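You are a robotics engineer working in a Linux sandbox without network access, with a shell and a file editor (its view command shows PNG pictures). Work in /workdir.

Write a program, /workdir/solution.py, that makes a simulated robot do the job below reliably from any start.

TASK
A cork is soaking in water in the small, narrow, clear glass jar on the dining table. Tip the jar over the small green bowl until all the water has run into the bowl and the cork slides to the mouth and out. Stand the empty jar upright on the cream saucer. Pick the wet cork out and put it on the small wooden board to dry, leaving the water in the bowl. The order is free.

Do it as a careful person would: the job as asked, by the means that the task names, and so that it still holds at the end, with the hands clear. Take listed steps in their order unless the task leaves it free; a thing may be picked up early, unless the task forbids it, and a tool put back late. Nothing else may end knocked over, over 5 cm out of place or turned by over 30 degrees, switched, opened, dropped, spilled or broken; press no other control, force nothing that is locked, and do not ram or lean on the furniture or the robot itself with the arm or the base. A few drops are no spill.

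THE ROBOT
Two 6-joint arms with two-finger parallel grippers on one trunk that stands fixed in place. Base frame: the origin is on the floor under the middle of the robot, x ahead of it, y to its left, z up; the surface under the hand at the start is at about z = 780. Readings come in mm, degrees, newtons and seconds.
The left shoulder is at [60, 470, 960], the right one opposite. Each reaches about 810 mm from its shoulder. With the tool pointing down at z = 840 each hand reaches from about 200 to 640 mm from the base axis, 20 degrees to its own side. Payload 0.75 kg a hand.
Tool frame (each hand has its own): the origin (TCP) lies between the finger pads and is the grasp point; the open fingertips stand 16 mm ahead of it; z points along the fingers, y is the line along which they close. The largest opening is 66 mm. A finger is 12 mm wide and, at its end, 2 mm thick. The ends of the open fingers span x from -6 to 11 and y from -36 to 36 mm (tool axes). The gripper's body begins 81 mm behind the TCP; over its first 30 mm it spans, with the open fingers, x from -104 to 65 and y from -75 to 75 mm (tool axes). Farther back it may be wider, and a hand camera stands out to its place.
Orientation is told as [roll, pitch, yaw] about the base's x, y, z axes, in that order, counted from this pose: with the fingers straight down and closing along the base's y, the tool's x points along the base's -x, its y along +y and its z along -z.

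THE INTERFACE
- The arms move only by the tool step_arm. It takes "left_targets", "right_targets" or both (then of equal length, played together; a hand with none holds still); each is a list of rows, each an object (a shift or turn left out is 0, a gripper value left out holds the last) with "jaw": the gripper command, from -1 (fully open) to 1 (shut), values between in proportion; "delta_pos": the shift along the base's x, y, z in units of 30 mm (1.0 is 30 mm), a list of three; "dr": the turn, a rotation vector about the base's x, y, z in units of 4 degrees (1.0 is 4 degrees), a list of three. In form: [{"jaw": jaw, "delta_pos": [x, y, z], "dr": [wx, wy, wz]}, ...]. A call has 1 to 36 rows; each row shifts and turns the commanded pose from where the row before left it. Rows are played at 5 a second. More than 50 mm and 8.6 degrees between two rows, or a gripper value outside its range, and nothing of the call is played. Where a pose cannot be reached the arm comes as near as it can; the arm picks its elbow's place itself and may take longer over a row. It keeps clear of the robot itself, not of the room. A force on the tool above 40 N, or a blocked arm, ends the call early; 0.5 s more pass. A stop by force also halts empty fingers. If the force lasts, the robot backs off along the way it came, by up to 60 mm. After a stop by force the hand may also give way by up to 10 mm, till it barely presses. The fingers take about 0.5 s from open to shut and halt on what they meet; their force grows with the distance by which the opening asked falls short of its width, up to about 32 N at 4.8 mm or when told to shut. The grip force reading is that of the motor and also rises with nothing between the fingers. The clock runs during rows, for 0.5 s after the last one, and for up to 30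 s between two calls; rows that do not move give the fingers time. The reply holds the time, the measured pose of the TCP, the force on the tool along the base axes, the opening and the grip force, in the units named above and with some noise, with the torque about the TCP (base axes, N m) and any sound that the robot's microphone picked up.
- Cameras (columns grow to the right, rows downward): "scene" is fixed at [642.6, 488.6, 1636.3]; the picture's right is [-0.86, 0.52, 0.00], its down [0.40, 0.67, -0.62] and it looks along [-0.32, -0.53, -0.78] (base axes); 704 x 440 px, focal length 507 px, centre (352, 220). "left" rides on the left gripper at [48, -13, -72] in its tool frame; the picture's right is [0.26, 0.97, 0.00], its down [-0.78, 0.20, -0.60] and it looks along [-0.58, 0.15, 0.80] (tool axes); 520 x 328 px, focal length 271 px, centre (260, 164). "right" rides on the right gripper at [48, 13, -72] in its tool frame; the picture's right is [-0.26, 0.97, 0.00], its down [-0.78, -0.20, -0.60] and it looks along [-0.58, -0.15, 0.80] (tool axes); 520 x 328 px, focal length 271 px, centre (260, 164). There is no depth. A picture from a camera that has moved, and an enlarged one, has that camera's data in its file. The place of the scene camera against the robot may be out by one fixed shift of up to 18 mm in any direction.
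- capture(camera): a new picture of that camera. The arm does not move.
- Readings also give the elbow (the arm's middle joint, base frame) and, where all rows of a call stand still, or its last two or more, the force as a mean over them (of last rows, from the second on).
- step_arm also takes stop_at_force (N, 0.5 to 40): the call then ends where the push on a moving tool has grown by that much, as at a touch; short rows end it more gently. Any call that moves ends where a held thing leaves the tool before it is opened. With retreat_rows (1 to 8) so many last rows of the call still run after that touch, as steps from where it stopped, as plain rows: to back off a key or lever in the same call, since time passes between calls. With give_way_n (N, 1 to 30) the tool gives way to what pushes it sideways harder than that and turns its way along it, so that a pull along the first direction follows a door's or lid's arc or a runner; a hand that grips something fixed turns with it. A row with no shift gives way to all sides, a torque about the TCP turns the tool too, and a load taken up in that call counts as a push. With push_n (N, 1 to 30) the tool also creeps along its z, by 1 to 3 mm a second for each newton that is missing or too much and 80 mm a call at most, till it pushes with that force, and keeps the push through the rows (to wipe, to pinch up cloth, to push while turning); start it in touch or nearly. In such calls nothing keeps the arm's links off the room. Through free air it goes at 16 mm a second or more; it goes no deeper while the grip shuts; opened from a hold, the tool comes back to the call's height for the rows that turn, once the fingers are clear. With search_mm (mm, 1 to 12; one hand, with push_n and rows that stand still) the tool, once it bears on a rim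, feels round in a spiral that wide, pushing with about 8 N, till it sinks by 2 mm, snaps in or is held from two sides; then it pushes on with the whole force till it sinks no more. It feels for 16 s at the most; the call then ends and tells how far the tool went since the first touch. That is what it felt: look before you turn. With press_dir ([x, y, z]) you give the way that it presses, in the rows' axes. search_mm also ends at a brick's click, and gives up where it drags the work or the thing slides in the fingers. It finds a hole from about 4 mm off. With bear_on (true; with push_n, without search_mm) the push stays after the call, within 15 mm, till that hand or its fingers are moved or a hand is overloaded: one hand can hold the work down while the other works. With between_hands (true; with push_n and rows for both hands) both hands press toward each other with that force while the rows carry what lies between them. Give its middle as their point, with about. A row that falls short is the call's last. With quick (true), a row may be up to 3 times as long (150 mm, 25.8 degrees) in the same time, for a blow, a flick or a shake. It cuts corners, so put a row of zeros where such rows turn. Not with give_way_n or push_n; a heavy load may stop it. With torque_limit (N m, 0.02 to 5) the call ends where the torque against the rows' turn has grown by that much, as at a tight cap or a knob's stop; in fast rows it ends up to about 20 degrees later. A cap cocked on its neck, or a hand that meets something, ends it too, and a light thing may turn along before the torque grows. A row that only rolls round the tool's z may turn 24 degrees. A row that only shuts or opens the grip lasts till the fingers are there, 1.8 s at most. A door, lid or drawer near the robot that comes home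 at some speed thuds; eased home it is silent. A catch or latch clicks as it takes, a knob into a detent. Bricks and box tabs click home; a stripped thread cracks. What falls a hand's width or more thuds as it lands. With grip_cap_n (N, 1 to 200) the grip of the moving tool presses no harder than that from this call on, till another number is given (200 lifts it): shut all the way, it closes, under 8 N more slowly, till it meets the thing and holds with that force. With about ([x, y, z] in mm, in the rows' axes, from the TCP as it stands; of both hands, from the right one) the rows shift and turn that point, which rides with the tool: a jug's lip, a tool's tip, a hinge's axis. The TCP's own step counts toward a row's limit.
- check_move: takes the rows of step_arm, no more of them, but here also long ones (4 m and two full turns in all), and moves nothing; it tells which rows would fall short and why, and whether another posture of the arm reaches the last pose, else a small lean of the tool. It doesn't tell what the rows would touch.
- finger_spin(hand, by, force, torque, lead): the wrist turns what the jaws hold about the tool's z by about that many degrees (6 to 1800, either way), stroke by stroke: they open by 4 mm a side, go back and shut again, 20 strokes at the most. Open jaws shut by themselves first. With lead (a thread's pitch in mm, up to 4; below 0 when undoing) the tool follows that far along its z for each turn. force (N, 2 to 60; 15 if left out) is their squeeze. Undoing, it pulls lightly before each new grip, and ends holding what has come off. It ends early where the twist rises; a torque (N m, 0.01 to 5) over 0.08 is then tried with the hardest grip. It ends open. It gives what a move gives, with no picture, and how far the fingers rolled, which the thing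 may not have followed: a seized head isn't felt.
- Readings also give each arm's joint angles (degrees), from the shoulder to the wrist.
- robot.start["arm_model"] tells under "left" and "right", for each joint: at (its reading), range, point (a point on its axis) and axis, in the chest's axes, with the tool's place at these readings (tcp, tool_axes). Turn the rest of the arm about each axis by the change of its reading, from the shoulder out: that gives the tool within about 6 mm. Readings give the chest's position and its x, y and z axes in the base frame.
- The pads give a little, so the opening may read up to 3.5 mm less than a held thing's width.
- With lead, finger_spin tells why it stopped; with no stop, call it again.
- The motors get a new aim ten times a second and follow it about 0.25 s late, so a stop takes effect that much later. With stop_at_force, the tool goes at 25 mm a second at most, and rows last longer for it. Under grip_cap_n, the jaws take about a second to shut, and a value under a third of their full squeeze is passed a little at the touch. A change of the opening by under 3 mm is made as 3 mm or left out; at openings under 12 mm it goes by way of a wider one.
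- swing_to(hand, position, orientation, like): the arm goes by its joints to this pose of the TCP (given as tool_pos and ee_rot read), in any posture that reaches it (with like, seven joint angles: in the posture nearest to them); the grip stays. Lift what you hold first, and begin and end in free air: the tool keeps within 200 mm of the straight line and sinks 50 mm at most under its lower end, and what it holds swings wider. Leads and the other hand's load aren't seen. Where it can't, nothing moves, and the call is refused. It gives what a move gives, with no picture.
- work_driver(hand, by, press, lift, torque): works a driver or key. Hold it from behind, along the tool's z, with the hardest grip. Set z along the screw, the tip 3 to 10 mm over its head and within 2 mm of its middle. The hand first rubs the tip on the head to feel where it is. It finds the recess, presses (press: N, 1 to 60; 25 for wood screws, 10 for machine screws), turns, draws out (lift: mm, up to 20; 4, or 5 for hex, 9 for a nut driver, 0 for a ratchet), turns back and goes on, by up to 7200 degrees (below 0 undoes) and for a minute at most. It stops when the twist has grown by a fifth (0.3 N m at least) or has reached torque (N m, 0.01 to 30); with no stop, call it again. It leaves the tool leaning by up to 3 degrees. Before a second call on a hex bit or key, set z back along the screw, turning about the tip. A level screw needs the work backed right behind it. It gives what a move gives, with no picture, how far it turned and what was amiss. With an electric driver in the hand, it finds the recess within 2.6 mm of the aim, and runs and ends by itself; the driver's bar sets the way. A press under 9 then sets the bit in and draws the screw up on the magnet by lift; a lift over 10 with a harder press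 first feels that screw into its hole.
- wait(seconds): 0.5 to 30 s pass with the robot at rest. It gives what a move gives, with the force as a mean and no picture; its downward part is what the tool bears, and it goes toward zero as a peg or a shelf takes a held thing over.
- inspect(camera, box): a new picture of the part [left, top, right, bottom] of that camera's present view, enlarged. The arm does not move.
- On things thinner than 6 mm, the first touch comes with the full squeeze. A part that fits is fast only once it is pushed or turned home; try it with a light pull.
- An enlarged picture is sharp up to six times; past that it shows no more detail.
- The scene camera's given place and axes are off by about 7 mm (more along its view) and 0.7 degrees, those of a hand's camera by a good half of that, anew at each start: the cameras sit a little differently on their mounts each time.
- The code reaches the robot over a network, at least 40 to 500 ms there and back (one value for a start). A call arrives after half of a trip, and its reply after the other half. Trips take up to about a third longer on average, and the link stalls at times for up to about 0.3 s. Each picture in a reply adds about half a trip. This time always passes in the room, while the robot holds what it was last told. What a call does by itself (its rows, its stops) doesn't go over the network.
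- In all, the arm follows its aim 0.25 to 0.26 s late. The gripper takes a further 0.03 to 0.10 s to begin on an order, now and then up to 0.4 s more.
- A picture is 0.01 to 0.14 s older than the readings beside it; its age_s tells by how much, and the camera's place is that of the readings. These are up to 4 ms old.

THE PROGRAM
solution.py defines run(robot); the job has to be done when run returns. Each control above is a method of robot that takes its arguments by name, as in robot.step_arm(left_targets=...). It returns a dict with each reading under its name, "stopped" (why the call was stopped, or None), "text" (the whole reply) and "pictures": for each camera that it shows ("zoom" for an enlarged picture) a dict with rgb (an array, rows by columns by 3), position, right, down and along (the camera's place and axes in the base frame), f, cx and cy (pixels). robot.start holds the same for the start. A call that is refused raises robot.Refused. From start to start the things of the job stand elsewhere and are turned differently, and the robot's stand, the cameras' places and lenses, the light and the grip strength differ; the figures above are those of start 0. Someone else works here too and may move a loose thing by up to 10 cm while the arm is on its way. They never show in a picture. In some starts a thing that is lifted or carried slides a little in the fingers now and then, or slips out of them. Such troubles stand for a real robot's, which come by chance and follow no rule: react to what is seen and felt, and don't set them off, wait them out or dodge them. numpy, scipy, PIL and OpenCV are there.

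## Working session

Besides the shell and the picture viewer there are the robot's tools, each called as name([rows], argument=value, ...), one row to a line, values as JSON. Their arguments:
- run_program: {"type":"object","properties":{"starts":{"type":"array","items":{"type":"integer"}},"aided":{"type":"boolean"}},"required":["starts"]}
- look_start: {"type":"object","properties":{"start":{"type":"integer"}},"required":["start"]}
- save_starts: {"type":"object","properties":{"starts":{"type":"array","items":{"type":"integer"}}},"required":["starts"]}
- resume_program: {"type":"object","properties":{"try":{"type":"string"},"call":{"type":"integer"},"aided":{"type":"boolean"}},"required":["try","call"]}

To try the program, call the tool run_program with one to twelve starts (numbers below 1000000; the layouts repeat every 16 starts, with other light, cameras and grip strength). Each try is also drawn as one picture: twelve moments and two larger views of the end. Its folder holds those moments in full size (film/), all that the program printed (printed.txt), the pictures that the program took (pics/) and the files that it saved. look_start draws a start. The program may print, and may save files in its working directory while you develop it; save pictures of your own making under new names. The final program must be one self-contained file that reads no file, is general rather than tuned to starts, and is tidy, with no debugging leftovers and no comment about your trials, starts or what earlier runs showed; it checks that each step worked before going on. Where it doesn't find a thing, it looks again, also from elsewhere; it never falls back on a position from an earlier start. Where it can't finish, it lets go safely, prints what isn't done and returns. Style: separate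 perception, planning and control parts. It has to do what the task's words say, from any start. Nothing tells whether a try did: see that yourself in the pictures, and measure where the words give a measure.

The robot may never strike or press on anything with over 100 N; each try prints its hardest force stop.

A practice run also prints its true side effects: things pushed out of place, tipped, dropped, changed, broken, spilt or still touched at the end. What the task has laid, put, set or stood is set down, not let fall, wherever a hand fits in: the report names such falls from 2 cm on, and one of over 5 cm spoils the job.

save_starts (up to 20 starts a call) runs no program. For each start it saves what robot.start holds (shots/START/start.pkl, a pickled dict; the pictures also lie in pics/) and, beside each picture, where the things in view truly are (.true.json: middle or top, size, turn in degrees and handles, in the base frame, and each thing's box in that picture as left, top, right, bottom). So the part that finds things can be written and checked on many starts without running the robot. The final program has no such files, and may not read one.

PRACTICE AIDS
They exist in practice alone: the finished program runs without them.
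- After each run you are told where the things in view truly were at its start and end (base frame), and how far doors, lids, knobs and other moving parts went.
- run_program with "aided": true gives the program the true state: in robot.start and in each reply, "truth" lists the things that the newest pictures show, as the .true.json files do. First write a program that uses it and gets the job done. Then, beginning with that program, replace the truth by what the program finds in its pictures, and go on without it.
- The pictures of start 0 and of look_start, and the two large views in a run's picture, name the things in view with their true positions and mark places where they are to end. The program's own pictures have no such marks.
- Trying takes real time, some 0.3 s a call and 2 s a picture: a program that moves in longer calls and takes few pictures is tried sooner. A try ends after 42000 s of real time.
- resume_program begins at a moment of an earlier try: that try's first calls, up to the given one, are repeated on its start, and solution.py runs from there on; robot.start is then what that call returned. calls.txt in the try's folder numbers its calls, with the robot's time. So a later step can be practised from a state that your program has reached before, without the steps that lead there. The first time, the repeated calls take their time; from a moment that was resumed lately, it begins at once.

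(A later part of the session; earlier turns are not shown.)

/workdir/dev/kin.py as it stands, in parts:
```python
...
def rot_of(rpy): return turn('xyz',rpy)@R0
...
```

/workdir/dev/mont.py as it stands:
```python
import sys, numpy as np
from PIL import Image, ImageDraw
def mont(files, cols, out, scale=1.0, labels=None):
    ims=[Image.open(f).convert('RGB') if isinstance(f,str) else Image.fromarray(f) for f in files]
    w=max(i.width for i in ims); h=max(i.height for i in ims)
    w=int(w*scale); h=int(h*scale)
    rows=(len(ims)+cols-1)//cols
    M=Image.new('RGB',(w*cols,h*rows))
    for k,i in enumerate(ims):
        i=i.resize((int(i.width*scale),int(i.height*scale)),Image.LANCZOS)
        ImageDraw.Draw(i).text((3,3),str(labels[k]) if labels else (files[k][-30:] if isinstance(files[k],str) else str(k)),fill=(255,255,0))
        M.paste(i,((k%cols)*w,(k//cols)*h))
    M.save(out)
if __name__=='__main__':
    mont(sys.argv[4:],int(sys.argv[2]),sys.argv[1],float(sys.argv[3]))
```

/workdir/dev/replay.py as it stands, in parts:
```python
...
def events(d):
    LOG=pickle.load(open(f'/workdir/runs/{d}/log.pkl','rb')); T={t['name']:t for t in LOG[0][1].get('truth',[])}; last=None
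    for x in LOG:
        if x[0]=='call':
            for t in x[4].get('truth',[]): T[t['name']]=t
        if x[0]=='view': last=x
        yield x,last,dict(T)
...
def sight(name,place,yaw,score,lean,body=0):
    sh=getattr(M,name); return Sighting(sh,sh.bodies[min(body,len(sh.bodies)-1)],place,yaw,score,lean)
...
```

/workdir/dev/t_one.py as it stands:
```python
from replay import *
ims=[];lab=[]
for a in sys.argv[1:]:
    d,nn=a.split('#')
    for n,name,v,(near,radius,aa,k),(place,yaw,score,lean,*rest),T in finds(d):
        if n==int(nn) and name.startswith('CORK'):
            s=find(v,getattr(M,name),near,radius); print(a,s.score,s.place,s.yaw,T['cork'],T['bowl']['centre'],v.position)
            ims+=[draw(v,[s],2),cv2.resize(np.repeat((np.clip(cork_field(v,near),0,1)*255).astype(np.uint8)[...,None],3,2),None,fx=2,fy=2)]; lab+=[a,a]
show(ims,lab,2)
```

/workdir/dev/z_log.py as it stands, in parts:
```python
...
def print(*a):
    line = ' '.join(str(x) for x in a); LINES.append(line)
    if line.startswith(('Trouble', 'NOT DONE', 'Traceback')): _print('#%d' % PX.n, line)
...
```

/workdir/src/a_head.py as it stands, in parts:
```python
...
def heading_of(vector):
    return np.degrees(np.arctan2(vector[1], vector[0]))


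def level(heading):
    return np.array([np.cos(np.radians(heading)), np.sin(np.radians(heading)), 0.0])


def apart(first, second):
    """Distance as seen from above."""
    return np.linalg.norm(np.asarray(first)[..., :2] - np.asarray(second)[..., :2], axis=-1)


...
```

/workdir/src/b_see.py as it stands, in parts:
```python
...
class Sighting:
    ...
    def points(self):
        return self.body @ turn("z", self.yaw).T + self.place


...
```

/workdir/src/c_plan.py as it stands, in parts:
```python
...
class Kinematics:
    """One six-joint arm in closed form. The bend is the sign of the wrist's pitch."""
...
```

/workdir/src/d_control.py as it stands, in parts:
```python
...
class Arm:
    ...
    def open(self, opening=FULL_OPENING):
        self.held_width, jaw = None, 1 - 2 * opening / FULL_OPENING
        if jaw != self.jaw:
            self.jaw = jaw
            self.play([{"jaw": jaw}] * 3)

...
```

run_program(starts=[201,207,400,401,402,403,404,405,406,408,409,411], aided=true)

```text
start 201: the program ran to its end; ended at 136 s after 82 calls; force stops 0; side effects: none; picture: runs/015_start201/film.png
truly, at the start (base frame, mm): glass jar middle [420.0, 120.0, 828.0], turned -90.0 degrees; bowl middle [504.0, -34.0, 812.0], turned -136.0 degrees; saucer middle [420.0, 280.0, 789.0], turned -90.0 degrees; cork middle [420.0, 120.0, 810.0], turned -91.0 degrees; wooden board middle [420.0, -230.0, 791.0], turned -90.0 degrees
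truly, at the end (base frame, mm): glass jar middle [419.0, 280.0, 833.0], turned -74.0 degrees; bowl middle [504.0, -34.0, 811.0], turned -136.0 degrees; saucer middle [421.0, 279.0, 789.0], turned -89.0 degrees; cork middle [425.0, -233.0, 813.0], turned 124.0 degrees; wooden board middle [419.0, -230.0, 791.0], turned -90.0 degrees

start 207: the program ran to its end; ended at 128 s after 81 calls; force stops 0; side effects: none; picture: runs/015_start207/film.png
truly, at the start (base frame, mm): glass jar middle [520.0, 20.0, 828.0], turned -90.0 degrees; bowl middle [446.0, -130.0, 811.0], turned -119.0 degrees; saucer middle [520.0, 180.0, 789.0], turned -90.0 degrees; wooden board middle [520.0, -330.0, 791.0], turned -90.0 degrees
truly, at the end (base frame, mm): glass jar middle [522.0, 184.0, 833.0], turned -79.0 degrees; bowl middle [446.0, -130.0, 811.0], turned -119.0 degrees; saucer middle [520.0, 180.0, 789.0], turned -90.0 degrees; cork middle [524.0, -326.0, 813.0], turned 98.0 degrees; wooden board middle [520.0, -330.0, 791.0], turned -90.0 degrees

start 400: the program ran to its end; ended at 150 s after 89 calls; force stops 0; side effects: none; picture: runs/015_start400/film.png
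truly, at the start (base frame, mm): glass jar middle [470.0, 70.0, 828.0], turned -90.0 degrees; bowl middle [402.0, -70.0, 811.0], turned -136.0 degrees; saucer middle [470.0, 230.0, 789.0], turned -90.0 degrees; wooden board middle [470.0, -280.0, 791.0], turned -90.0 degrees
truly, at the end (base frame, mm): glass jar middle [469.0, 236.0, 833.0], turned -76.0 degrees; bowl middle [402.0, -70.0, 811.0], turned -136.0 degrees; saucer middle [471.0, 230.0, 789.0], turned -90.0 degrees; cork middle [464.0, -297.0, 813.0], turned -27.0 degrees; wooden board middle [470.0, -280.0, 791.0], turned -90.0 degrees

start 401: the program ran to its end; ended at 144 s after 83 calls; force stops 0; side effects: none; picture: runs/015_start401/film.png
truly, at the start (base frame, mm): glass jar middle [420.0, 120.0, 828.0], turned -90.0 degrees; bowl middle [418.0, -43.0, 812.0], turned -122.0 degrees; saucer middle [420.0, 280.0, 789.0], turned -90.0 degrees; wooden board middle [420.0, -230.0, 791.0], turned -90.0 degrees
truly, at the end (base frame, mm): glass jar middle [415.0, 277.0, 833.0], turned -75.0 degrees; bowl middle [418.0, -42.0, 811.0], turned -121.0 degrees; saucer middle [420.0, 280.0, 789.0], turned -90.0 degrees; cork middle [418.0, -232.0, 813.0], turned -94.0 degrees; wooden board middle [419.0, -234.0, 791.0], turned -90.0 degrees

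start 402: the program ran to its end; ended at 132 s after 83 calls; force stops 0; side effects: none; picture: runs/015_start402/film.png
truly, at the start (base frame, mm): glass jar middle [470.0, 120.0, 828.0], turned -90.0 degrees; bowl middle [434.0, -22.0, 812.0], turned -152.0 degrees; saucer middle [470.0, 280.0, 789.0], turned -90.0 degrees; wooden board middle [470.0, -230.0, 791.0], turned -90.0 degrees
truly, at the end (base frame, mm): glass jar middle [471.0, 285.0, 833.0], turned -74.0 degrees; bowl middle [434.0, -22.0, 811.0], turned -152.0 degrees; saucer middle [472.0, 278.0, 789.0], turned -90.0 degrees; cork middle [484.0, -217.0, 813.0], turned 69.0 degrees; wooden board middle [470.0, -230.0, 791.0], turned -90.0 degrees

start 403: the program ran to its end; ended at 127 s after 85 calls; force stops 0; side effects: none; picture: runs/015_start403/film.png
truly, at the start (base frame, mm): glass jar middle [470.0, 120.0, 828.0], turned -90.0 degrees; bowl middle [396.0, -33.0, 812.0], turned 0.0 degrees; saucer middle [470.0, 280.0, 789.0], turned -90.0 degrees; wooden board middle [470.0, -230.0, 791.0], turned -90.0 degrees
truly, at the end (base frame, mm): glass jar middle [469.0, 283.0, 833.0], turned -74.0 degrees; bowl middle [396.0, -33.0, 811.0], turned 0.0 degrees; saucer middle [470.0, 280.0, 789.0], turned -90.0 degrees; cork middle [464.0, -228.0, 813.0], turned -49.0 degrees; wooden board middle [470.0, -230.0, 791.0], turned -90.0 degrees

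start 404: the program ran to its end; ended at 129 s after 82 calls; force stops 0; side effects: none; picture: runs/015_start404/film.png
truly, at the start (base frame, mm): glass jar middle [420.0, 70.0, 828.0], turned -90.0 degrees; bowl middle [401.0, -67.0, 812.0], turned 80.0 degrees; saucer middle [420.0, 230.0, 789.0], turned -90.0 degrees; cork middle [420.0, 70.0, 808.0], turned -96.0 degrees; wooden board middle [420.0, -280.0, 791.0], turned -90.0 degrees
truly, at the end (base frame, mm): glass jar middle [424.0, 230.0, 833.0], turned -77.0 degrees; bowl middle [401.0, -67.0, 811.0], turned 80.0 degrees; saucer middle [420.0, 230.0, 789.0], turned -90.0 degrees; cork middle [421.0, -288.0, 813.0], turned 157.0 degrees; wooden board middle [420.0, -280.0, 791.0], turned -90.0 degrees

start 405: the program ran to its end; ended at 129 s after 82 calls; force stops 0; side effects: none; picture: runs/015_start405/film.png
truly, at the start (base frame, mm): glass jar middle [420.0, 70.0, 828.0], turned -90.0 degrees; bowl middle [354.0, -65.0, 812.0], turned -61.0 degrees; saucer middle [420.0, 230.0, 789.0], turned -90.0 degrees; cork middle [420.0, 70.0, 809.0], turned -92.0 degrees; wooden board middle [420.0, -280.0, 791.0], turned -90.0 degrees
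truly, at the end (base frame, mm): glass jar middle [417.0, 231.0, 833.0], turned -78.0 degrees; bowl middle [354.0, -65.0, 811.0], turned -61.0 degrees; saucer middle [421.0, 229.0, 789.0], turned -89.0 degrees; cork middle [426.0, -284.0, 821.0], turned -91.0 degrees; wooden board middle [420.0, -280.0, 791.0], turned -90.0 degrees

start 406: the program ran to its end; ended at 154 s after 81 calls; force stops 0; side effects: none; picture: runs/015_start406/film.png
truly, at the start (base frame, mm): glass jar middle [420.0, 70.0, 828.0], turned -90.0 degrees; bowl middle [404.0, -85.0, 812.0], turned -167.0 degrees; saucer middle [420.0, 230.0, 789.0], turned -90.0 degrees; wooden board middle [420.0, -280.0, 791.0], turned -90.0 degrees
truly, at the end (base frame, mm): glass jar middle [419.0, 231.0, 833.0], turned -78.0 degrees; bowl middle [404.0, -85.0, 811.0], turned -167.0 degrees; saucer middle [420.0, 230.0, 789.0], turned -90.0 degrees; cork middle [414.0, -287.0, 812.0], turned 44.0 degrees; wooden board middle [420.0, -280.0, 791.0], turned -90.0 degrees

start 408: the program ran to its end; ended at 213 s after 112 calls; force stops 0; side effects: none; picture: runs/015_start408/film.png
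truly, at the start (base frame, mm): glass jar middle [470.0, 70.0, 828.0], turned -90.0 degrees; bowl middle [555.0, -90.0, 812.0], turned -13.0 degrees; saucer middle [470.0, 230.0, 789.0], turned -90.0 degrees; wooden board middle [470.0, -280.0, 791.0], turned -90.0 degrees
truly, at the end (base frame, mm): glass jar middle [477.0, 230.0, 833.0], turned -78.0 degrees; bowl middle [553.0, -97.0, 811.0], turned -11.0 degrees; saucer middle [470.0, 230.0, 789.0], turned -90.0 degrees; cork middle [481.0, -279.0, 813.0], turned -18.0 degrees; wooden board middle [470.0, -280.0, 791.0], turned -90.0 degrees
#65 Trouble: the right hand lost its hold.

start 409: the program ran to its end; ended at 161 s after 81 calls; force stops 0; side effects: none; picture: runs/015_start409/film.png
truly, at the start (base frame, mm): glass jar middle [420.0, 120.0, 828.0], turned -90.0 degrees; bowl middle [504.0, -34.0, 812.0], turned -136.0 degrees; saucer middle [420.0, 280.0, 789.0], turned -90.0 degrees; cork middle [420.0, 120.0, 809.0], turned -84.0 degrees; wooden board middle [420.0, -230.0, 791.0], turned -90.0 degrees
truly, at the end (base frame, mm): glass jar middle [435.0, 278.0, 833.0], turned -75.0 degrees; bowl middle [498.0, -37.0, 811.0], turned -135.0 degrees; saucer middle [421.0, 280.0, 789.0], turned -89.0 degrees; cork middle [427.0, -239.0, 813.0], turned 174.0 degrees; wooden board middle [419.0, -230.0, 791.0], turned -90.0 degrees

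start 411: the program ran to its end; ended at 162 s after 93 calls; force stops 0; side effects: none; picture: runs/015_start411/film.png
truly, at the start (base frame, mm): glass jar middle [470.0, 70.0, 828.0], turned -90.0 degrees; bowl middle [510.0, -67.0, 812.0], turned 81.0 degrees; saucer middle [470.0, 230.0, 789.0], turned -90.0 degrees; cork middle [470.0, 70.0, 809.0], turned -95.0 degrees; wooden board middle [470.0, -280.0, 791.0], turned -90.0 degrees
truly, at the end (base frame, mm): glass jar middle [476.0, 234.0, 833.0], turned -75.0 degrees; bowl middle [510.0, -67.0, 811.0], turned 81.0 degrees; saucer middle [470.0, 230.0, 789.0], turned -90.0 degrees; cork middle [483.0, -278.0, 813.0], turned -113.0 degrees; wooden board middle [470.0, -280.0, 791.0], turned -90.0 degrees
```

```bash
cd /workdir; ls runs | grep 015; sed -n '/#4[5-9]/,$p' runs/015_start408/log.txt | cut -c1-190 | head -120
```

```text
015_start201
015_start207
015_start400
015_start401
015_start402
015_start403
015_start404
015_start405
015_start406
015_start408
015_start409
015_start411
#45 r t=96.5 n=4 [ 500.8 -131.7  900.1] err [-2.4  0.1 -0.6] dq [ 0.  -0.4  0.8  0.4 -0.5 -0.8] way ++---+ F [-14.6, -11.8, -0.8] w 66.1
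#46   find bowl 0.76 b0 [558.  -93.1 780.4] yaw 123 lean [0. 0.] moved [-1.5 -6.5  5.4] 0.14s
#47   find cork 0.81 b0 [566.3 -89.4 790.7] yaw 128 lean [0. 0.] moved [8.3 3.7 4.7] 0.81s
#48 r t=103.5 n=17 [ 519.1 -103.4  889. ] err [ 0.1  1.6 -0.6] dq [ 0.8 -0.1  0.5 -2.7 -1.   2.5] way ++---+ F [-16.5, -14.3, -1.3] w 66.1
#49   find cork 0.95 b0 [570.1 -87.9 787. ] yaw 307 lean [0. 0.] moved [3.9 1.5 1. ] 0.60s
#50 jaw 40.0 0.0 [519.5, -101.4, 888.7]
#51 r t=107.8 n=2 [ 550.2 -102.9  842. ] err [-0.8 -2.8 -1.5] dq [ 0.  -0.4  1.  -0.8 -0.6  0.8] way -+-+-- F [-19.1, -13.6, 0.9] w 40.0
#52   find cork 0.97 b0 [569.8 -87.2 787.4] yaw 127 lean [0. 0.] moved [-0.3  0.8  1.4] 0.26s
#53 r t=110.0 n=1 [552.5 -99.9 839.9] err [ 1.   0.  -0.1] dq [-0.1  0.1 -0.   0.1 -0.2 -0.2] way -+-++- F [-19.2, -15.0, 1.3] w 40.0
#54 r t=111.6 n=2 [557.2 -96.4 826.8] err [-0.3 -1.3 -1.6] dq [-0.1  0.1  0.1  0.1  0.1 -0.1] way -+---+ F [-19.0, -14.8, 2.6] w 40.0
#55 r t=113.0 n=2 [558.6 -95.3 822.8] err [-0.6 -1.4 -0.9] dq [-0.1  0.   0.   0.   0.4 -0.1] way -+---+ F [-17.7, -14.2, 2.1] w 40.0
#56 r t=114.5 n=2 [560.  -94.3 818.8] err [-0.  -0.8  0.3] dq [-0.1  0.  -0.2  0.   0.5 -0.1] way -+---+ F [-18.8, -14.7, 3.0] w 40.0
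      true cork [561. -91. 798.] tilt 91 yaw 54.0
#57 r t=115.9 n=2 [560.9 -93.6 816.3] err [-0.5 -1.4  1.5] dq [-0.1 -0.3  0.2  0.   0.3 -0.1] way -+---+ F [-17.7, -12.4, 3.8] w 40.0
      true cork [562. -82. 802.] tilt 106 yaw 28.0
#58 jaw 29.0 0.1 [560.5, -94.5, 816.8]
      true cork [569. -91. 798.] tilt 97 yaw -11.0
#59 r t=119.0 n=2 [562.4 -92.5 812.3] err [ 0.1 -1.   3.2] dq [-0.1 -0.3 -0.  -0.1  0.5 -0. ] way -+---+ F [-15.0, -11.0, 4.3] w 29.0
      true cork [570. -90. 800.] tilt 102 yaw -19.0
#60 r t=120.4 n=2 [563.8 -91.5 808.3] err [ 1.2 -0.   6.8] dq [-0.  -0.5 -0.3 -0.1  0.6 -0. ] way -+---+ F [-16.1, -12.0, 6.4] w 29.3
      true cork [572. -88. 802.] tilt 108 yaw -29.0
#61 r t=121.8 n=2 [565.2 -90.4 804.3] err [2.  0.5 9.8] dq [-0.  -0.8 -0.2 -0.2  0.4  0.1] way -+-+-+ F [-14.8, -11.0, 7.8] w 29.3
      true bowl [552. -93. 811.] tilt 0 yaw -12.0
      true cork [572. -99. 798.] tilt 94 yaw -20.0
#62 r t=123.3 n=2 [566.6 -89.3 800.3] err [ 1.3 -0.3  5.4] dq [-0.1 -0.4 -0.2 -0.2  0.4  0.1] way -+-+-- F [-19.3, -14.4, 5.9] w 29.0
      true bowl [553. -96. 811.] tilt 0 yaw -11.0
      true cork [ 575. -102.  800.] tilt 100 yaw -17.0
#63 jaw 18.8 13.0 [567.6, -86.4, 806.8]
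   TEXT stopped in row 4 (right hand): the held thing left the tool; the commanded pose is now the measured one ['stopped in row 4 (right hand): the held thing left the tool; the commanded p
      true cork [ 562. -106.  798.] tilt 90 yaw -17.0
#65 jaw 0.0 25.7 [567.1, -86.8, 861.6]
#65 r t=129.6 n=5 [567.6 -86.4 886. ] err [ -0.5  -0.4 -24.4] dq [-0.   1.8  1.2  0.  -2.3 -0. ] way ---++- F [-9.7, -7.9, -1.8] w 0.0
Trouble: the right hand lost its hold.
#66 jaw 40.0 0.1 [566.9, -86.9, 861.8]
#67 r t=133.7 n=5 [552.4 -97.9 917.9] err [4.3 4.5 5. ] dq [-0.   1.  -2.7  0.5  1.1 -0.7] way --+++- F [22.7, 18.0, -0.1] w 40.0
#68 r t=135.1 n=2 [556.7 -93.4 951. ] err [1.4 1.7 3.2] dq [-0.   0.1 -0.7  0.2  0.1 -0. ] way ---++- F [-2.0, -2.1, -10.2] w 40.0
#69 jaw 66.1 0.1 [558.5, -91.2, 956.8]
#70 r t=141.0 n=15 [ 419.6 -297.   971. ] err [ 1.5  1.7 13.3] dq [-1.   0.3 -3.   2.2  3.5 -1.4] way --+-+- F [15.7, 7.5, 1.0] w 66.1
#71   find board 0.69 b0 [ 468.5 -273.   778.9] yaw 90 lean [ 1.6 -0.5] moved [ 2.   1.4 -2.1] 0.34s
#72   find cork 0.34 b0 [ 406.3 -239.5  801. ] yaw 270 lean [-0. -0.] moved [-62.2  33.5   0. ] 0.83s
#73 r t=145.4 n=6 [ 467.3 -161.8  971. ] err [-4.4 -1.8  1.4] dq [-0.1 -0.  -0.5  0.8  2.1 -0.9] way ++---+ F [-13.8, -10.3, -2.5] w 66.1
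#74   find bowl 0.90 b0 [559.4 -94.7 774.3] yaw 132 lean [ 0. -0.] moved [ 1.4 -1.6 -6.7] 0.13s
#75 r t=147.9 n=4 [ 506.1 -134.7  899.3] err [-2.   1.8  0.1] dq [ 0.2  0.  -0.1  0.4  0.3 -0.8] way ++---+ F [-15.5, -11.9, -1.7] w 66.1
#76   find bowl 0.88 b0 [ 555.9 -100.2  780.4] yaw 122 lean [-0. -0.] moved [-3.5 -5.5  6.1] 0.14s
#77   find cork 0.98 b0 [ 563.6 -108.1  784.3] yaw 252 lean [-0. -0.] moved [ 7.7 -7.8 -1.7] 0.91s
#78 r t=152.4 n=7 [ 531.4 -144.1  889. ] err [-0.4  1.6  0.3] dq [ 0.3  0.4 -0.8 -0.4  0.9  0.9] way -+--+- F [-17.9, -11.5, -0.9] w 66.1
#79   find cork 0.96 b0 [ 564.  -106.3  784.5] yaw 72 lean [ 0. -0.] moved [ 0.5  1.7 -1.5] 0.61s
#80 jaw 39.1 0.1 [531.9, -142.8, 889.4]
#81 r t=158.1 n=3 [ 549.3 -117.   842. ] err [-0.5 -1.6 -0.8] dq [-0.   0.   0.  -0.3  0.4 -0. ] way ++---+ F [-19.0, -14.2, 1.4] w 39.1
#82   find cork 0.96 b0 [ 564.5 -106.7  785.9] yaw 72 lean [-0.  0.] moved [ 0.5 -0.4 -0.1] 0.25s
#83 r t=160.1 n=1 [ 551.1 -113.4  839.7] err [1.6 0.3 0. ] dq [-0.   0.3 -0.5 -0.2  0.1 -0. ] way ++-+-+ F [-20.6, -16.3, 0.0] w 39.1
#84 r t=161.5 n=2 [ 554.7 -110.7  825.9] err [-1.7  0.6 -0.9] dq [ 0.1 -0.1  0.3  0.3 -0.1 -0. ] way ++-+-+ F [-19.3, -14.6, 1.7] w 39.1
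#85 r t=163.0 n=2 [ 555.8 -110.   821.9] err [-2.3  0.4 -0.3] dq [ 0.1 -0.3  0.6  0.3 -0.2 -0.1] way ++---+ F [-19.1, -13.1, 1.7] w 39.1
#86 r t=164.4 n=2 [ 556.8 -109.2  817.9] err [-2.   0.3  0.2] dq [ 0.  -0.3  0.6  0.4 -0.2 -0.2] way ++---+ F [-20.8, -14.2, 2.2] w 39.1
#87 r t=165.8 n=2 [ 557.7 -108.6  814.7] err [-1.9  0.6  0.2] dq [ 0.  -0.3  0.5  0.4 -0.1 -0.2] way ++--++ F [-19.3, -14.4, 1.8] w 39.1
#88 jaw 28.4 0.0 [557.1, -107.0, 815.1]
#89 r t=169.4 n=2 [ 558.7 -107.9  810.7] err [-0.9  1.2  1. ] dq [ 0.1 -0.  -0.2  0.3  0.3 -0.2] way ++---+ F [-20.5, -16.1, 1.9] w 28.4
#90 r t=170.9 n=2 [ 559.8 -107.1  806.7] err [-1.6  0.7  0.7] dq [ 0.1 -0.1  0.1  0.3  0.3 -0.1] way ++---+ F [-14.6, -10.6, 3.7] w 28.4
      true cork [ 560. -105.  798.] tilt 91 yaw -19.0
#91 jaw 21.5 13.0 [559.4, -105.3, 807.8]
      true cork [ 562. -103.  867.] tilt 91 yaw -19.0
#92 r t=174.9 n=5 [ 559.4 -105.3  886. ] err [ 2.4  2.1 -7.6] dq [ 0.   1.6 -1.5 -0.   0.3  0.5] way +---++ F [1.6, 0.2, -7.9] w 21.5
      true cork [ 412. -365.  877.] tilt 91 yaw -18.0
#93 r t=180.4 n=19 [ 422.9 -359.9  881. ] err [-13.   -4.2   8.5] dq [ 0.3 -3.4  2.4 -1.7  0.5  1.6] way --++-- F [13.9, 4.3, -5.0] w 21.5
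#94   find board 0.79 b0 [ 473.7 -277.3  783.8] yaw -0 lean [ 0.  -0.1] moved [ 5.2 -4.3  2.8] 0.35s
      true cork [ 475. -277.  877.] tilt 89 yaw -18.0
#95 r t=183.1 n=4 [ 473.7 -277.3  886.5] err [-0.2 -0.1  2.7] dq [-0.3 -0.7  0.7  1.1 -0.9 -1.4] way ++--++ F [-14.1, -6.1, -1.5] w 21.5
      true cork [ 473. -279.  830.] tilt 90 yaw -18.0
#96 r t=185.3 n=6 [ 473.7 -277.3  840.8] err [-2.3 -1.5  1.5] dq [-0.2 -0.5  0.5  0.6  0.3 -0.8] way +++--+ F [4.1, 0.9, 5.7] w 21.5
      true cork [ 473. -277.  827.] tilt 91 yaw -18.0
#97 r t=186.8 n=2 [ 473.7 -277.3  836.8] err [-1.9 -0.4  2.5] dq [ 0.  -0.6  0.4  0.1  0.2 -0.2] way ++---+ F [-5.5, -4.7, 3.5] w 21.5
      true cork [ 475. -277.  824.] tilt 90 yaw -18.0
#98 r t=188.2 n=2 [ 473.7 -277.3  832.8] err [-0.6 -0.   3.8] dq [ 0.  -0.6  0.2 -0.1  0.2 -0.1] way ++---+ F [-3.9, -1.4, 5.6] w 21.5
      true cork [ 476. -277.  822.] tilt 90 yaw -18.0
#99 r t=189.6 n=2 [ 473.7 -277.3  828.8] err [0.3 0.2 5. ] dq [ 0.  -0.7 -0.  -0.2  0.4  0.1] way ++-+-- F [0.0, -0.3, 5.5] w 21.5
      true cork [ 472. -278.  815.] tilt 91 yaw -18.0
#100 r t=191.1 n=2 [ 473.7 -277.3  824.8] err [-2.8 -0.5  2.5] dq [ 0.1 -0.7  0.5 -0.2  0.2  0.2] way ++++-- F [4.9, 0.7, 6.7] w 21.5
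      true cork [ 473. -277.  812.] tilt 90 yaw -18.0
#101 r t=192.5 n=2 [ 473.7 -277.3  820.8] err [-2.2  0.2  3.8] dq [ 0.1 -0.8  0.5  0.1  0.1 -0.1] way -+-+-- F [-7.2, -2.4, 4.3] w 21.5
#102 r t=194.0 n=2 [ 473.7 -277.3  816.8] err [-1.   0.8  7.2] dq [ 0.1 -1.2  0.4  0.1  0.2 -0.2] way -+-+-- F [-6.6, -1.7, 9.8] w 21.5
#103 r t=195.2 n=1 [ 473.7 -277.3  824. ] err [-1.4  0.7  0. ] dq [ 0.1 -0.2  0.5  0.5 -0.6 -0.6] way -+--++ F [-4.4, -2.7, 1.9] w 21.5
      true cork [ 481. -279.  813.] tilt 90 yaw -18.0
#104 jaw 40.6 0.1 [472.8, -276.9, 824.3]
#105 r t=199.3 n=5 [ 461.3 -285.5  882. ] err [-0.3  2.   1.7] dq [ 0.3 -0.1 -0.2 -0.2  0.2  0.4] way ----++ F [-2.5, -0.3, -8.3] w 40.6
#106 r t=201.3 n=5 [ 461.  -283.5  951. ] err [ 4.3  0.5 -2.1] dq [-0.2  0.9 -0.8  0.  -0.1 -0.1] way ----++ F [-1.5, -0.2, -9.9] w 40.6
#107 jaw 66.1 0.0 [465.5, -282.9, 949.5]
#108 r t=206.9 n=10 [ 426.6 -299.2  971. ] err [ 2.   0.4 -2.6] dq [-0.4 -0.3  1.   0.6 -2.  -0.6] way -+-+++ F [-15.4, -5.5, -5.1] w 66.1
#109   find board 0.69 b0 [ 466.7 -277.4  777.4] yaw 90 lean [0.5 0.3] moved [-7.  -0.2 -3.6] 0.27s
#110   find cork 0.86 b0 [ 478.2 -279.9  801.1] yaw 251 lean [0. 0.] moved [11.5 -2.4  0.1] 1.03s
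#111 r t=210.6 n=2 [ 428.6 -298.8  991. ] err [ 1.6 -0.2  0.9] dq [-0.2  0.  -0.2  0.2 -0.1  0. ] way ---+++ F [-2.2, 0.3, -8.6] w 66.1
#112 r t=212.5 n=4 [ 412.2 -395.1 1041. ] err [0.4 1.  2.2] dq [ 0.1 -0.2 -0.2  0.1 -0.   0.5] way ----+- F [1.3, 2.1, -7.5] w 66.1
Done: pour the water and the cork into the bowl.
Done: stand the jar on the saucer.
Done: clear the left hand.
Done: put the cork on the board.
Done: clear the right hand.
```

```bash
cd /workdir; sed -n '/^#2[0-9]/,$p' runs/015_start409/log.txt | cut -c1-190 | head -110
```

```text
#20 l t=58.5 n=15 [416.5 276.3 896. ] err [ 3.  -2.6  7.4] dq [-0.1 -0.7 -0.5 -0.4  0.1  0.4] way --+-++ F [9.0, -11.9, -8.1] w 46.9
#21   find saucer 0.72 b0 [419.1 270.9 783.8] yaw -0 lean [ 0.4 -0.1] moved [ 2.6 -5.4  2.8] 0.06s
#22   share cork_field 0.070
#23   find saucer 0.73 b0 [419.3 271.7 783.9] yaw 0 lean [ 0.7 -0.2] moved [0.1 0.8 2.9] 0.07s
      true glass jar [423. 280. 873.] tilt 11 yaw -76.0
#24 l t=61.8 n=1 [419.3 271.7 893.9] err [-1.3  2.2 -1.4] dq [-0.2 -0.1  0.5 -0.8 -0.   0.8] way ++--++ F [-7.5, 6.1, 5.2] w 46.9
#25   find saucer 0.71 b0 [419.9 271.3 784.1] yaw 1 lean [ 0.5 -0.5] moved [ 0.6 -0.4  0.1] 0.05s
      true glass jar [424. 278. 869.] tilt 11 yaw -76.0
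#26 l t=63.8 n=1 [419.9 271.3 889.5] err [-1.3  0.4 -1. ] dq [ 0.  -0.1  0.1  0.5  0.3 -0.4] way ++---+ F [-8.6, 9.7, 5.4] w 46.9
      true glass jar [426. 276. 854.] tilt 12 yaw -76.0
#27 l t=65.3 n=2 [419.9 271.3 872.1] err [ 0.9 -0.9  0.7] dq [ 0.1  0.1 -0.2  0.1 -0.3  0. ] way +++--+ F [3.3, -1.3, 6.3] w 46.9
      true glass jar [426. 277. 849.] tilt 12 yaw -76.0
#28 l t=67.0 n=2 [419.9 271.3 868.1] err [ 0.5 -0.9  0.2] dq [ 0.1  0.2 -0.1 -0.2 -0.4  0.3] way -++--+ F [3.2, -1.2, 6.7] w 46.9
      true glass jar [425. 276. 846.] tilt 12 yaw -76.0
#29 l t=68.5 n=2 [419.9 271.3 864.1] err [ 0.  -1.6  0.7] dq [ 0.3  0.  -0.1  0.1 -0.2 -0.1] way -++--+ F [2.3, -1.7, 6.5] w 46.9
      true glass jar [426. 276. 841.] tilt 12 yaw -76.0
#30 l t=70.0 n=2 [419.9 271.3 860.1] err [ 0.  -1.6  0.1] dq [ 0.3  0.2 -0.1  0.  -0.3  0. ] way -++--+ F [1.3, -1.7, 6.7] w 46.9
      true glass jar [426. 277. 838.] tilt 12 yaw -76.0
#31 l t=71.5 n=2 [419.9 271.3 856.1] err [ 0.1 -1.6  0.5] dq [ 0.2  0.1 -0.1  0.1 -0.2 -0.1] way -++--+ F [1.5, -0.9, 6.5] w 46.9
#32 l t=72.9 n=2 [419.9 271.3 852.1] err [ 1.3 -1.3  3.8] dq [ 0.2 -0.3 -0.1  0.2 -0.6 -0.2] way -++--+ F [-4.0, 4.9, 11.2] w 46.9
#33 l t=74.2 n=1 [419.9 271.3 855.9] err [-0.1 -0.6  0. ] dq [ 0.2  0.1 -0.1  0.4 -0.1 -0.6] way --+++- F [-2.0, -1.5, -12.6] w 46.9
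      true glass jar [435. 278. 833.] tilt 0 yaw -75.0
#34 jaw 65.8 0.1 [420.4, 270.5, 856.9]
#35 l t=78.1 n=5 [383.9 276.1 897.6] err [ 1.9 -3.2  4.6] dq [ 0.5 -0.1 -0.5  0.1 -0.8  0.3] way +-+++- F [11.0, -8.9, -8.5] w 65.8
#36 l t=80.0 n=4 [385.8 272.9 951. ] err [-1.9  0.7  0.3] dq [ 0.  -0.5  0.1  1.6  0.3 -1.7] way +--++- F [0.7, 0.0, -9.9] w 65.8
#37   find saucer 0.97 b0 [422.3 273.8 786.4] yaw -2 lean [ 1.2 -0.7] moved [2.4 2.5 5.4] 0.05s
#37   find jar 1.00 b0 [430.8 270.8 790.8] yaw 1 lean [0.9 1.7] moved [10.9 -0.5  1.8] 0.14s
#38 l t=82.7 n=3 [383.9 273.6 996. ] err [ 0.  -1.3 -1. ] dq [-0.1  0.1  0.3 -1.1  0.6  1. ] way +--+-- F [1.8, -0.7, -10.3] w 65.8
#39 l t=85.1 n=6 [ 490.4  378.4 1046. ] err [-0.3  2.1 -3.9] dq [-0.1  0.3  0.  -0.1 -0.6 -0.2] way -+-++- F [-13.4, 4.4, -2.1] w 65.8
#40 r t=87.4 n=6 [ 364.5 -262.   971. ] err [-1.8 -0.6 -1.1] dq [-0.1 -0.3  0.6  0.3 -0.3 -0.2] way +++--+ F [-3.2, -1.6, 1.4] w 66.1
#41   find board 0.81 b0 [ 419.4 -228.4  783.2] yaw 91 lean [-1.   0.1] moved [11.9  4.2  2.2] 0.34s
#42   find cork 0.26 b0 [ 357.7 -194.6  801. ] yaw 271 lean [-0.  0.] moved [-61.7  33.8   0. ] 0.72s
#43 r t=92.6 n=6 [ 425.3 -126.1  971. ] err [-0.2 -0.6 -1.1] dq [-0.1  0.1 -0.   0.2  0.2 -0.6] way ++---- F [-10.5, -10.1, -1.8] w 66.1
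#44   find bowl 0.79 b0 [504.1 -28.2 783.5] yaw -1 lean [-0. -0.] moved [-4.  19.9  2.5] 0.14s
#45 r t=95.3 n=3 [451.6 -80.4 908.5] err [-1.3  0.2 -3.9] dq [ 0.1  0.4  0.   0.2  0.1 -0.6] way ++---+ F [-12.0, -13.0, -0.3] w 66.1
#46   find bowl 0.78 b0 [502.2 -32.1 786.8] yaw -4 lean [-0.  -0.1] moved [-1.8 -3.8  3.3] 0.12s
#47   find cork 0.95 b0 [487.8 -28.8 786.1] yaw 87 lean [ 0. -0.] moved [-14.5   3.2   0.1] 0.94s
#48 r t=100.8 n=8 [464.1 -70.1 889. ] err [-0.2  0.6  1.9] dq [ 0.1  0.1 -0.5 -0.2  0.7  0.6] way -+--+- F [-16.0, -15.3, -0.6] w 66.1
#49   find cork 0.97 b0 [488.1 -28.8 784.2] yaw 268 lean [ 0. -0.] moved [ 0.4  0.1 -1.8] 0.63s
#50 jaw 39.9 0.1 [464.1, -69.2, 891.0]
#51 r t=105.5 n=3 [475.5 -41.8 842. ] err [ 0.8 -1.6  1.2] dq [-0.2 -0.2  0.1  0.2  0.1 -0.5] way ++---+ F [-13.5, -14.7, 3.1] w 39.9
#52   find cork 0.98 b0 [485.7 -30.8 785.6] yaw 86 lean [ 0. -0.] moved [-2.4 -2.1 -0.4] 0.25s
      true cork [487. -38. 797.] tilt 90 yaw -21.0
#53 r t=107.9 n=1 [480.9 -40.2 841.6] err [-1.1  1.2 -3. ] dq [ 0.1 -0.   0.7  0.2 -1.  -0.1] way ++--++ F [-18.3, -18.5, 0.0] w 39.9
#54 r t=109.4 n=2 [483.8 -37.2 826.1] err [0.1 1.4 2.3] dq [ 0.2  0.1 -0.6 -0.3  0.5  0.5] way -+--++ F [-16.2, -17.4, 2.4] w 39.9
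      true bowl [501. -36. 813.] tilt 3 yaw -137.0
      true cork [493. -36. 798.] tilt 91 yaw -141.0
#55 r t=110.9 n=2 [484.5 -36.4 822.1] err [-0.8  0.1  1.5] dq [ 0.1  0.2 -0.7 -0.3  1.1  0.5] way -+-+-- F [-14.9, -15.9, 4.3] w 39.9
#56 r t=112.5 n=2 [485.3 -35.6 818.1] err [-0.4  0.6  2.1] dq [ 0.1 -0.  -0.3 -0.1  0.5  0.4] way -+-+-- F [-0.5, -1.0, 4.8] w 39.9
      true bowl [498. -37. 813.] tilt 3 yaw -136.0
      true cork [488. -36. 798.] tilt 91 yaw -18.0
#57 r t=114.0 n=2 [486.  -34.9 814.1] err [-0.  -0.   1.4] dq [ 0.1  0.  -0.3 -0.4  0.5  0.5] way -+-+-- F [-13.2, -12.8, 3.2] w 39.9
      true bowl [500. -37. 811.] tilt 0 yaw -136.0
      true cork [492. -36. 797.] tilt 90 yaw -26.0
#58 jaw 29.0 0.1 [486.5, -34.5, 815.3]
#59 r t=117.5 n=2 [486.7 -34.1 810.1] err [-0.  -0.1  3.6] dq [ 0.1 -0.4 -0.  -0.3  0.3  0.4] way -+-+-- F [-6.0, -6.7, 4.7] w 28.7
      true bowl [498. -37. 813.] tilt 4 yaw -135.0
#60 r t=119.0 n=2 [487.5 -33.3 806.1] err [-0.7 -1.1  1.9] dq [ 0.  -0.3  0.2 -0.2  0.4  0.3] way -+-+-- F [-15.3, -15.2, 4.3] w 28.7
      true bowl [499. -37. 811.] tilt 0 yaw -134.0
#61 jaw 21.7 13.3 [487.8, -33.2, 807.4]
      true cork [492. -36. 867.] tilt 90 yaw 172.0
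#62 r t=123.1 n=5 [487.8 -33.2 886. ] err [-0.1 -1.2 -8.2] dq [-0.   0.9 -0.4 -0.1  0.3  0.5] way ---++- F [-0.6, -0.4, -9.1] w 21.7
      true cork [ 400. -318.  879.] tilt 89 yaw 161.0
#63 r t=129.2 n=21 [ 397.2 -317.6  881. ] err [ 1.  -0.6  9.5] dq [-0.1 -1.1 -0.8 -0.3  1.7 -0.5] way -+++-- F [1.8, 1.9, 7.2] w 21.7
#64   find board 0.75 b0 [ 423.4 -237.2  786.6] yaw 1 lean [-1.3  0.9] moved [ 4.  -8.8  5.6] 0.34s
      true cork [ 425. -238.  877.] tilt 88 yaw 158.0
#65 r t=132.1 n=4 [ 423.4 -237.2  887.5] err [-0.4  0.4  0.5] dq [ 0.  -0.3  0.5  0.2 -0.7 -0.2] way ++--++ F [-11.4, -8.6, -0.2] w 21.7
      true cork [ 422. -238.  829.] tilt 89 yaw 165.0
#66 r t=134.4 n=6 [ 423.4 -237.2  840.4] err [-3.5  0.9 -0.8] dq [ 0.4 -0.1  0.3 -0.3  0.1  0.9] way ++++-- F [1.9, 1.5, 5.3] w 21.7
      true cork [ 423. -238.  823.] tilt 91 yaw 179.0
#67 r t=135.9 n=2 [ 423.4 -237.2  836.4] err [-2.5  0.1 -0.5] dq [ 0.1 -0.1  0.2  0.3  0.3 -0. ] way -+-+-- F [-8.6, -4.4, 4.1] w 21.3
      true cork [ 424. -238.  819.] tilt 90 yaw 178.0
#68 r t=137.5 n=2 [ 423.4 -237.2  832.4] err [-1.1  0.8 -0.3] dq [ 0.   0.1 -0.1  0.4  0.3 -0.1] way -+---- F [-6.9, -3.6, 4.7] w 21.3
      true cork [ 424. -239.  815.] tilt 91 yaw 179.0
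#69 r t=139.0 n=2 [ 423.4 -237.2  828.4] err [-2.  -0.2 -0.9] dq [ 0.  -0.   0.2  0.2  0.1  0.1] way -++--- F [-1.8, -2.6, 3.2] w 21.3
      true cork [ 424. -239.  813.] tilt 90 yaw 171.0
#70 r t=140.5 n=2 [ 423.4 -237.2  824.4] err [-1.5 -0.2  0.7] dq [ 0.1 -0.2  0.1 -0.   0.4  0.3] way -+---- F [-7.7, -5.7, 5.5] w 21.3
#71 r t=142.0 n=2 [ 423.4 -237.2  820.4] err [0.  0.6 3.8] dq [ 0.1 -0.5 -0.2 -0.3  0.6  0.6] way -+-+-- F [-6.9, -4.8, 10.9] w 21.3
#72 r t=143.3 n=1 [ 423.4 -237.2  824.2] err [0.  0.7 0.3] dq [ 0.1  0.  -0.2 -0.1  0.2  0.3] way -+-+-- F [-9.8, -6.7, 5.9] w 21.3
      true cork [ 427. -239.  813.] tilt 90 yaw 174.0
#73 jaw 40.6 0.1 [423.3, -237.1, 824.7]
#74 r t=148.0 n=5 [ 415.2 -245.2  883.2] err [ 0.7  0.4 -0.1] dq [-0.1  0.2 -0.3  0.3  0.2 -0.4] way ----++ F [-0.6, 0.6, -9.7] w 40.6
#75 r t=150.1 n=5 [ 415.9 -244.8  951. ] err [ 3.5 -0.6  1.6] dq [-0.2  0.3 -0.8 -0.3  0.4  0.4] way ----++ F [6.5, 3.1, -4.1] w 40.6
#76 jaw 66.1 0.1 [419.8, -245.3, 953.7]
#77 r t=154.9 n=10 [ 379.6 -265.3  971. ] err [ 2.2  2.5 -3. ] dq [ 0.5 -0.   0.6 -0.7 -1.8  0.8] way ++-+++ F [-9.3, -7.2, -2.4] w 66.1
#78   find board 0.87 b0 [ 418.7 -228.5  782.2] yaw 91 lean [-0.9  0.2] moved [-4.6  8.7  1.2] 0.31s
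#79   find cork 0.93 b0 [ 428.3 -231.8  801.1] yaw 84 lean [-0.  0.] moved [ 9.5 -3.3  0.1] 0.74s
#80 r t=158.8 n=2 [ 381.8 -262.8  991. ] err [-0.7  0.4  0.6] dq [ 0.1 -0.2  0.1 -0.  -0.   0.5] way +--+++ F [1.3, -0.6, -8.6] w 66.1
#81 r t=161.1 n=6 [ 412.1 -395.3 1041. ] err [ 1.7 -1.9  3.3] dq [-0.4 -0.1 -0.5  0.   0.1 -0.3] way ---++- F [3.7, 1.1, -5.0] w 66.1
Done: pour the water and the cork into the bowl.
Done: stand the jar on the saucer.
Done: clear the left hand.
Done: put the cork on the board.
Done: clear the right hand.
```

```bash
cd /workdir/dev; cat > an_lat.py <<'E'
from replay import *
for d in sys.argv[1:]:
    look=None
    for x,lv,T in events(d):
        if x[0]=='find' and x[2]=='CORK_IN_BOWL' and lv[5]<45:
            look=(x[5],lv[4],np.array(T['cork']['centre']),np.array(T['bowl']['centre']),T['cork']['tilt']); bt=0
        if x[0]=='call' and look:
            bt=max(bt,T['bowl']['tilt'])
            if x[2]=='step_arm' and x[3].get('grip_cap_n'):
                r=x[4]; A=gt.rot_of(r['right_ee_rot']); p=np.array(r['right_tool_pos']); (place,yaw,score,lean,bi),pose,c0,b0,t0=look
                mid=sight('CORK_IN_BOWL',place,yaw,score,lean,bi).points().mean(0); c1=np.array(T['cork']['centre'])
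                planned=(p-mid)@A[:,1]; got=(c1-c0)@A[:,1]; out=A[:2,1]@level(heading_of(p-[60,-470,0]))[:2]
                print('%-13s t%3d tilt %2.0f closing %3.0f planned %5.1f got %5.1f err %5.1f  y.out %4.1f w %.0f  bowl moved %.0f rocked %d  along %.1f'%(d,t0,np.degrees(np.arccos(-A[2,2])),np.degrees(np.arcsin(A[2,1])),planned,got,got-planned,out,r['right_gripper_width'],apart(T['bowl']['centre'],b0),bt,(p-mid)@A[:,0])); look=None
E
python an_lat.py $(cd ../runs; ls -d 011* 015*); python - <<'E'
from common import *
st=pickle.load(open('/workdir/shots/9/start.pkl','rb')); k=Kinematics(st,'right'); print(k.upper,k.fore,k.hand)
E
```

```text
015_start201  t 90 tilt 21 closing   3 planned   2.4 got   2.7 err   0.3  y.out  0.2 w 22  bowl moved 0 rocked 0  along 4.0
015_start207  t 90 tilt  0 closing  -0 planned   0.7 got   0.0 err  -0.7  y.out  0.5 w 22  bowl moved 0 rocked 0  along 3.1
015_start400  t129 tilt  1 closing  -0 planned  -3.8 got  -7.9 err  -4.1  y.out -0.4 w 22  bowl moved 0 rocked 0  along -3.5
015_start401  t 90 tilt  7 closing   6 planned  -0.6 got   0.0 err   0.6  y.out  0.8 w 22  bowl moved 1 rocked 0  along -1.7
015_start402  t 90 tilt  9 closing   9 planned  -2.0 got  -1.1 err   0.9  y.out  0.9 w 21  bowl moved 0 rocked 0  along 1.6
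015_start403  t 90 tilt  1 closing   0 planned   4.6 got   2.8 err  -1.8  y.out  0.1 w 22  bowl moved 0 rocked 0  along -1.1
015_start404  t 90 tilt  0 closing   0 planned  -3.4 got  -2.2 err   1.2  y.out -0.3 w 21  bowl moved 0 rocked 0  along -0.8
015_start405  t180 tilt  0 closing  -0 planned   0.3 got   0.8 err   0.5  y.out  0.0 w 22  bowl moved 0 rocked 0  along 2.4
015_start406  t 90 tilt  0 closing   0 planned  -3.5 got  -4.2 err  -0.8  y.out  1.0 w 22  bowl moved 0 rocked 0  along -1.0
015_start408  t 90 tilt 25 closing  25 planned   2.1 got  -4.8 err  -6.9  y.out  0.9 w 19  bowl moved 6 rocked 0  along 2.5
015_start408  t 90 tilt 18 closing -11 planned   3.3 got   2.2 err  -1.2  y.out -0.6 w 22  bowl moved 0 rocked 0  along -3.1
015_start409  t 90 tilt 15 closing -10 planned  -4.0 got  -4.7 err  -0.8  y.out -0.6 w 22  bowl moved 5 rocked 4  along -0.3
015_start411  t 90 tilt 18 closing  16 planned  -3.1 got  -3.9 err  -0.8  y.out  0.8 w 22  bowl moved 0 rocked 0  along -1.0
305.8240997697859 300.0517455373323 199.81571509768696
```

View /workdir/runs/015_start409/film.png

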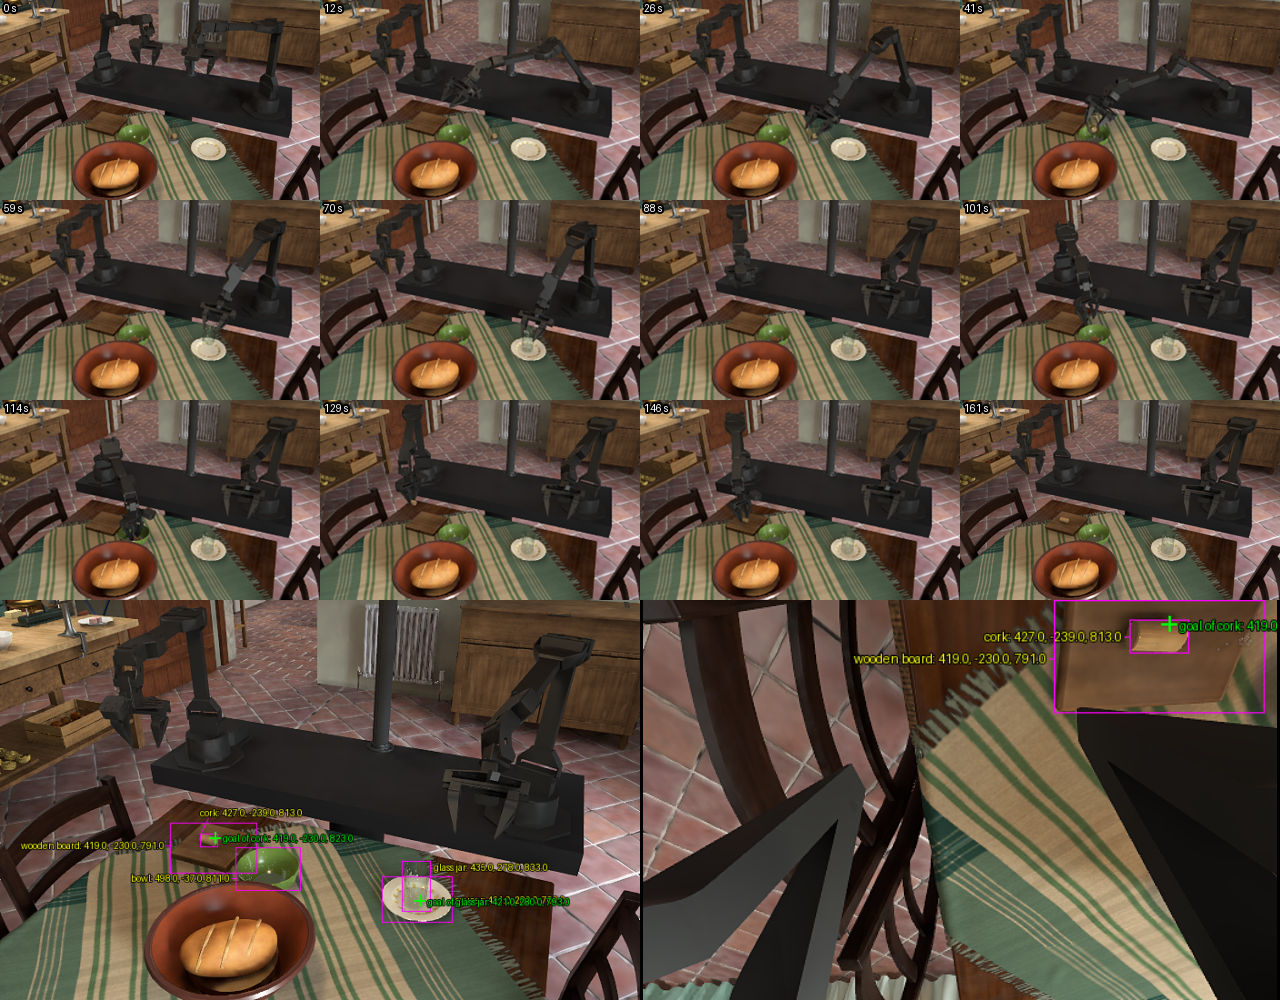

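```bash
cd /workdir/dev; grep -n "true cork\|true bowl" ../runs/015_start408/log.txt | sed -n 1,12p; python t_one.py 015_start408#49 015_start408#52 015_start409#52 | cut -c1-300
```

```text
2:      true bowl [555.0, -90.0, 812.0]
13:      true cork [470.  70. 812.] tilt 34 yaw -91.0
21:      true cork [469.  68. 812.] tilt 37 yaw -76.0
24:      true cork [467.  68. 835.] tilt 36 yaw -76.0
27:      true cork [532.  34. 868.] tilt 37 yaw -81.0
31:      true cork [547.  20. 866.] tilt 38 yaw -89.0
34:      true cork [615. -86. 915.] tilt 90 yaw 101.0
37:      true cork [570. -85. 798.] tilt 90 yaw 36.0
88:      true cork [561. -91. 798.] tilt 91 yaw 54.0
90:      true cork [562. -82. 802.] tilt 106 yaw 28.0
92:      true cork [569. -91. 798.] tilt 97 yaw -11.0
94:      true cork [570. -90. 800.] tilt 102 yaw -19.0
015_start408#49 0.9476186116536458 [570.1 -87.9 787. ] 307.0128584073719 {'name': 'cork', 'centre': [570.0, -85.0, 798.0], 'size': [23.0, 23.0, 40.0], 'yaw': 36.0, 'tilt': 90, 'foot_top_z': [782.0, 815.0]} [555.0, -90.0, 811.0] [464.8 -72.3 964. ]
015_start408#52 0.9711456934611002 [569.7 -87.2 787.6] 126.7399798946301 {'name': 'cork', 'centre': [570.0, -85.0, 798.0], 'size': [23.0, 23.0, 40.0], 'yaw': 36.0, 'tilt': 90, 'foot_top_z': [782.0, 815.0]} [555.0, -90.0, 811.0] [497.4 -76.8 918.1]
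015_start409#52 0.983685302734375 [485.7 -30.9 785.7] 86.30230663079476 {'name': 'cork', 'centre': [487.0, -37.0, 797.0], 'size': [23.0, 23.0, 40.0], 'yaw': -9.0, 'tilt': 90, 'foot_top_z': [786.0, 809.0]} [504.0, -35.0, 812.0] [ 448.6 -107.9  898.3]
```

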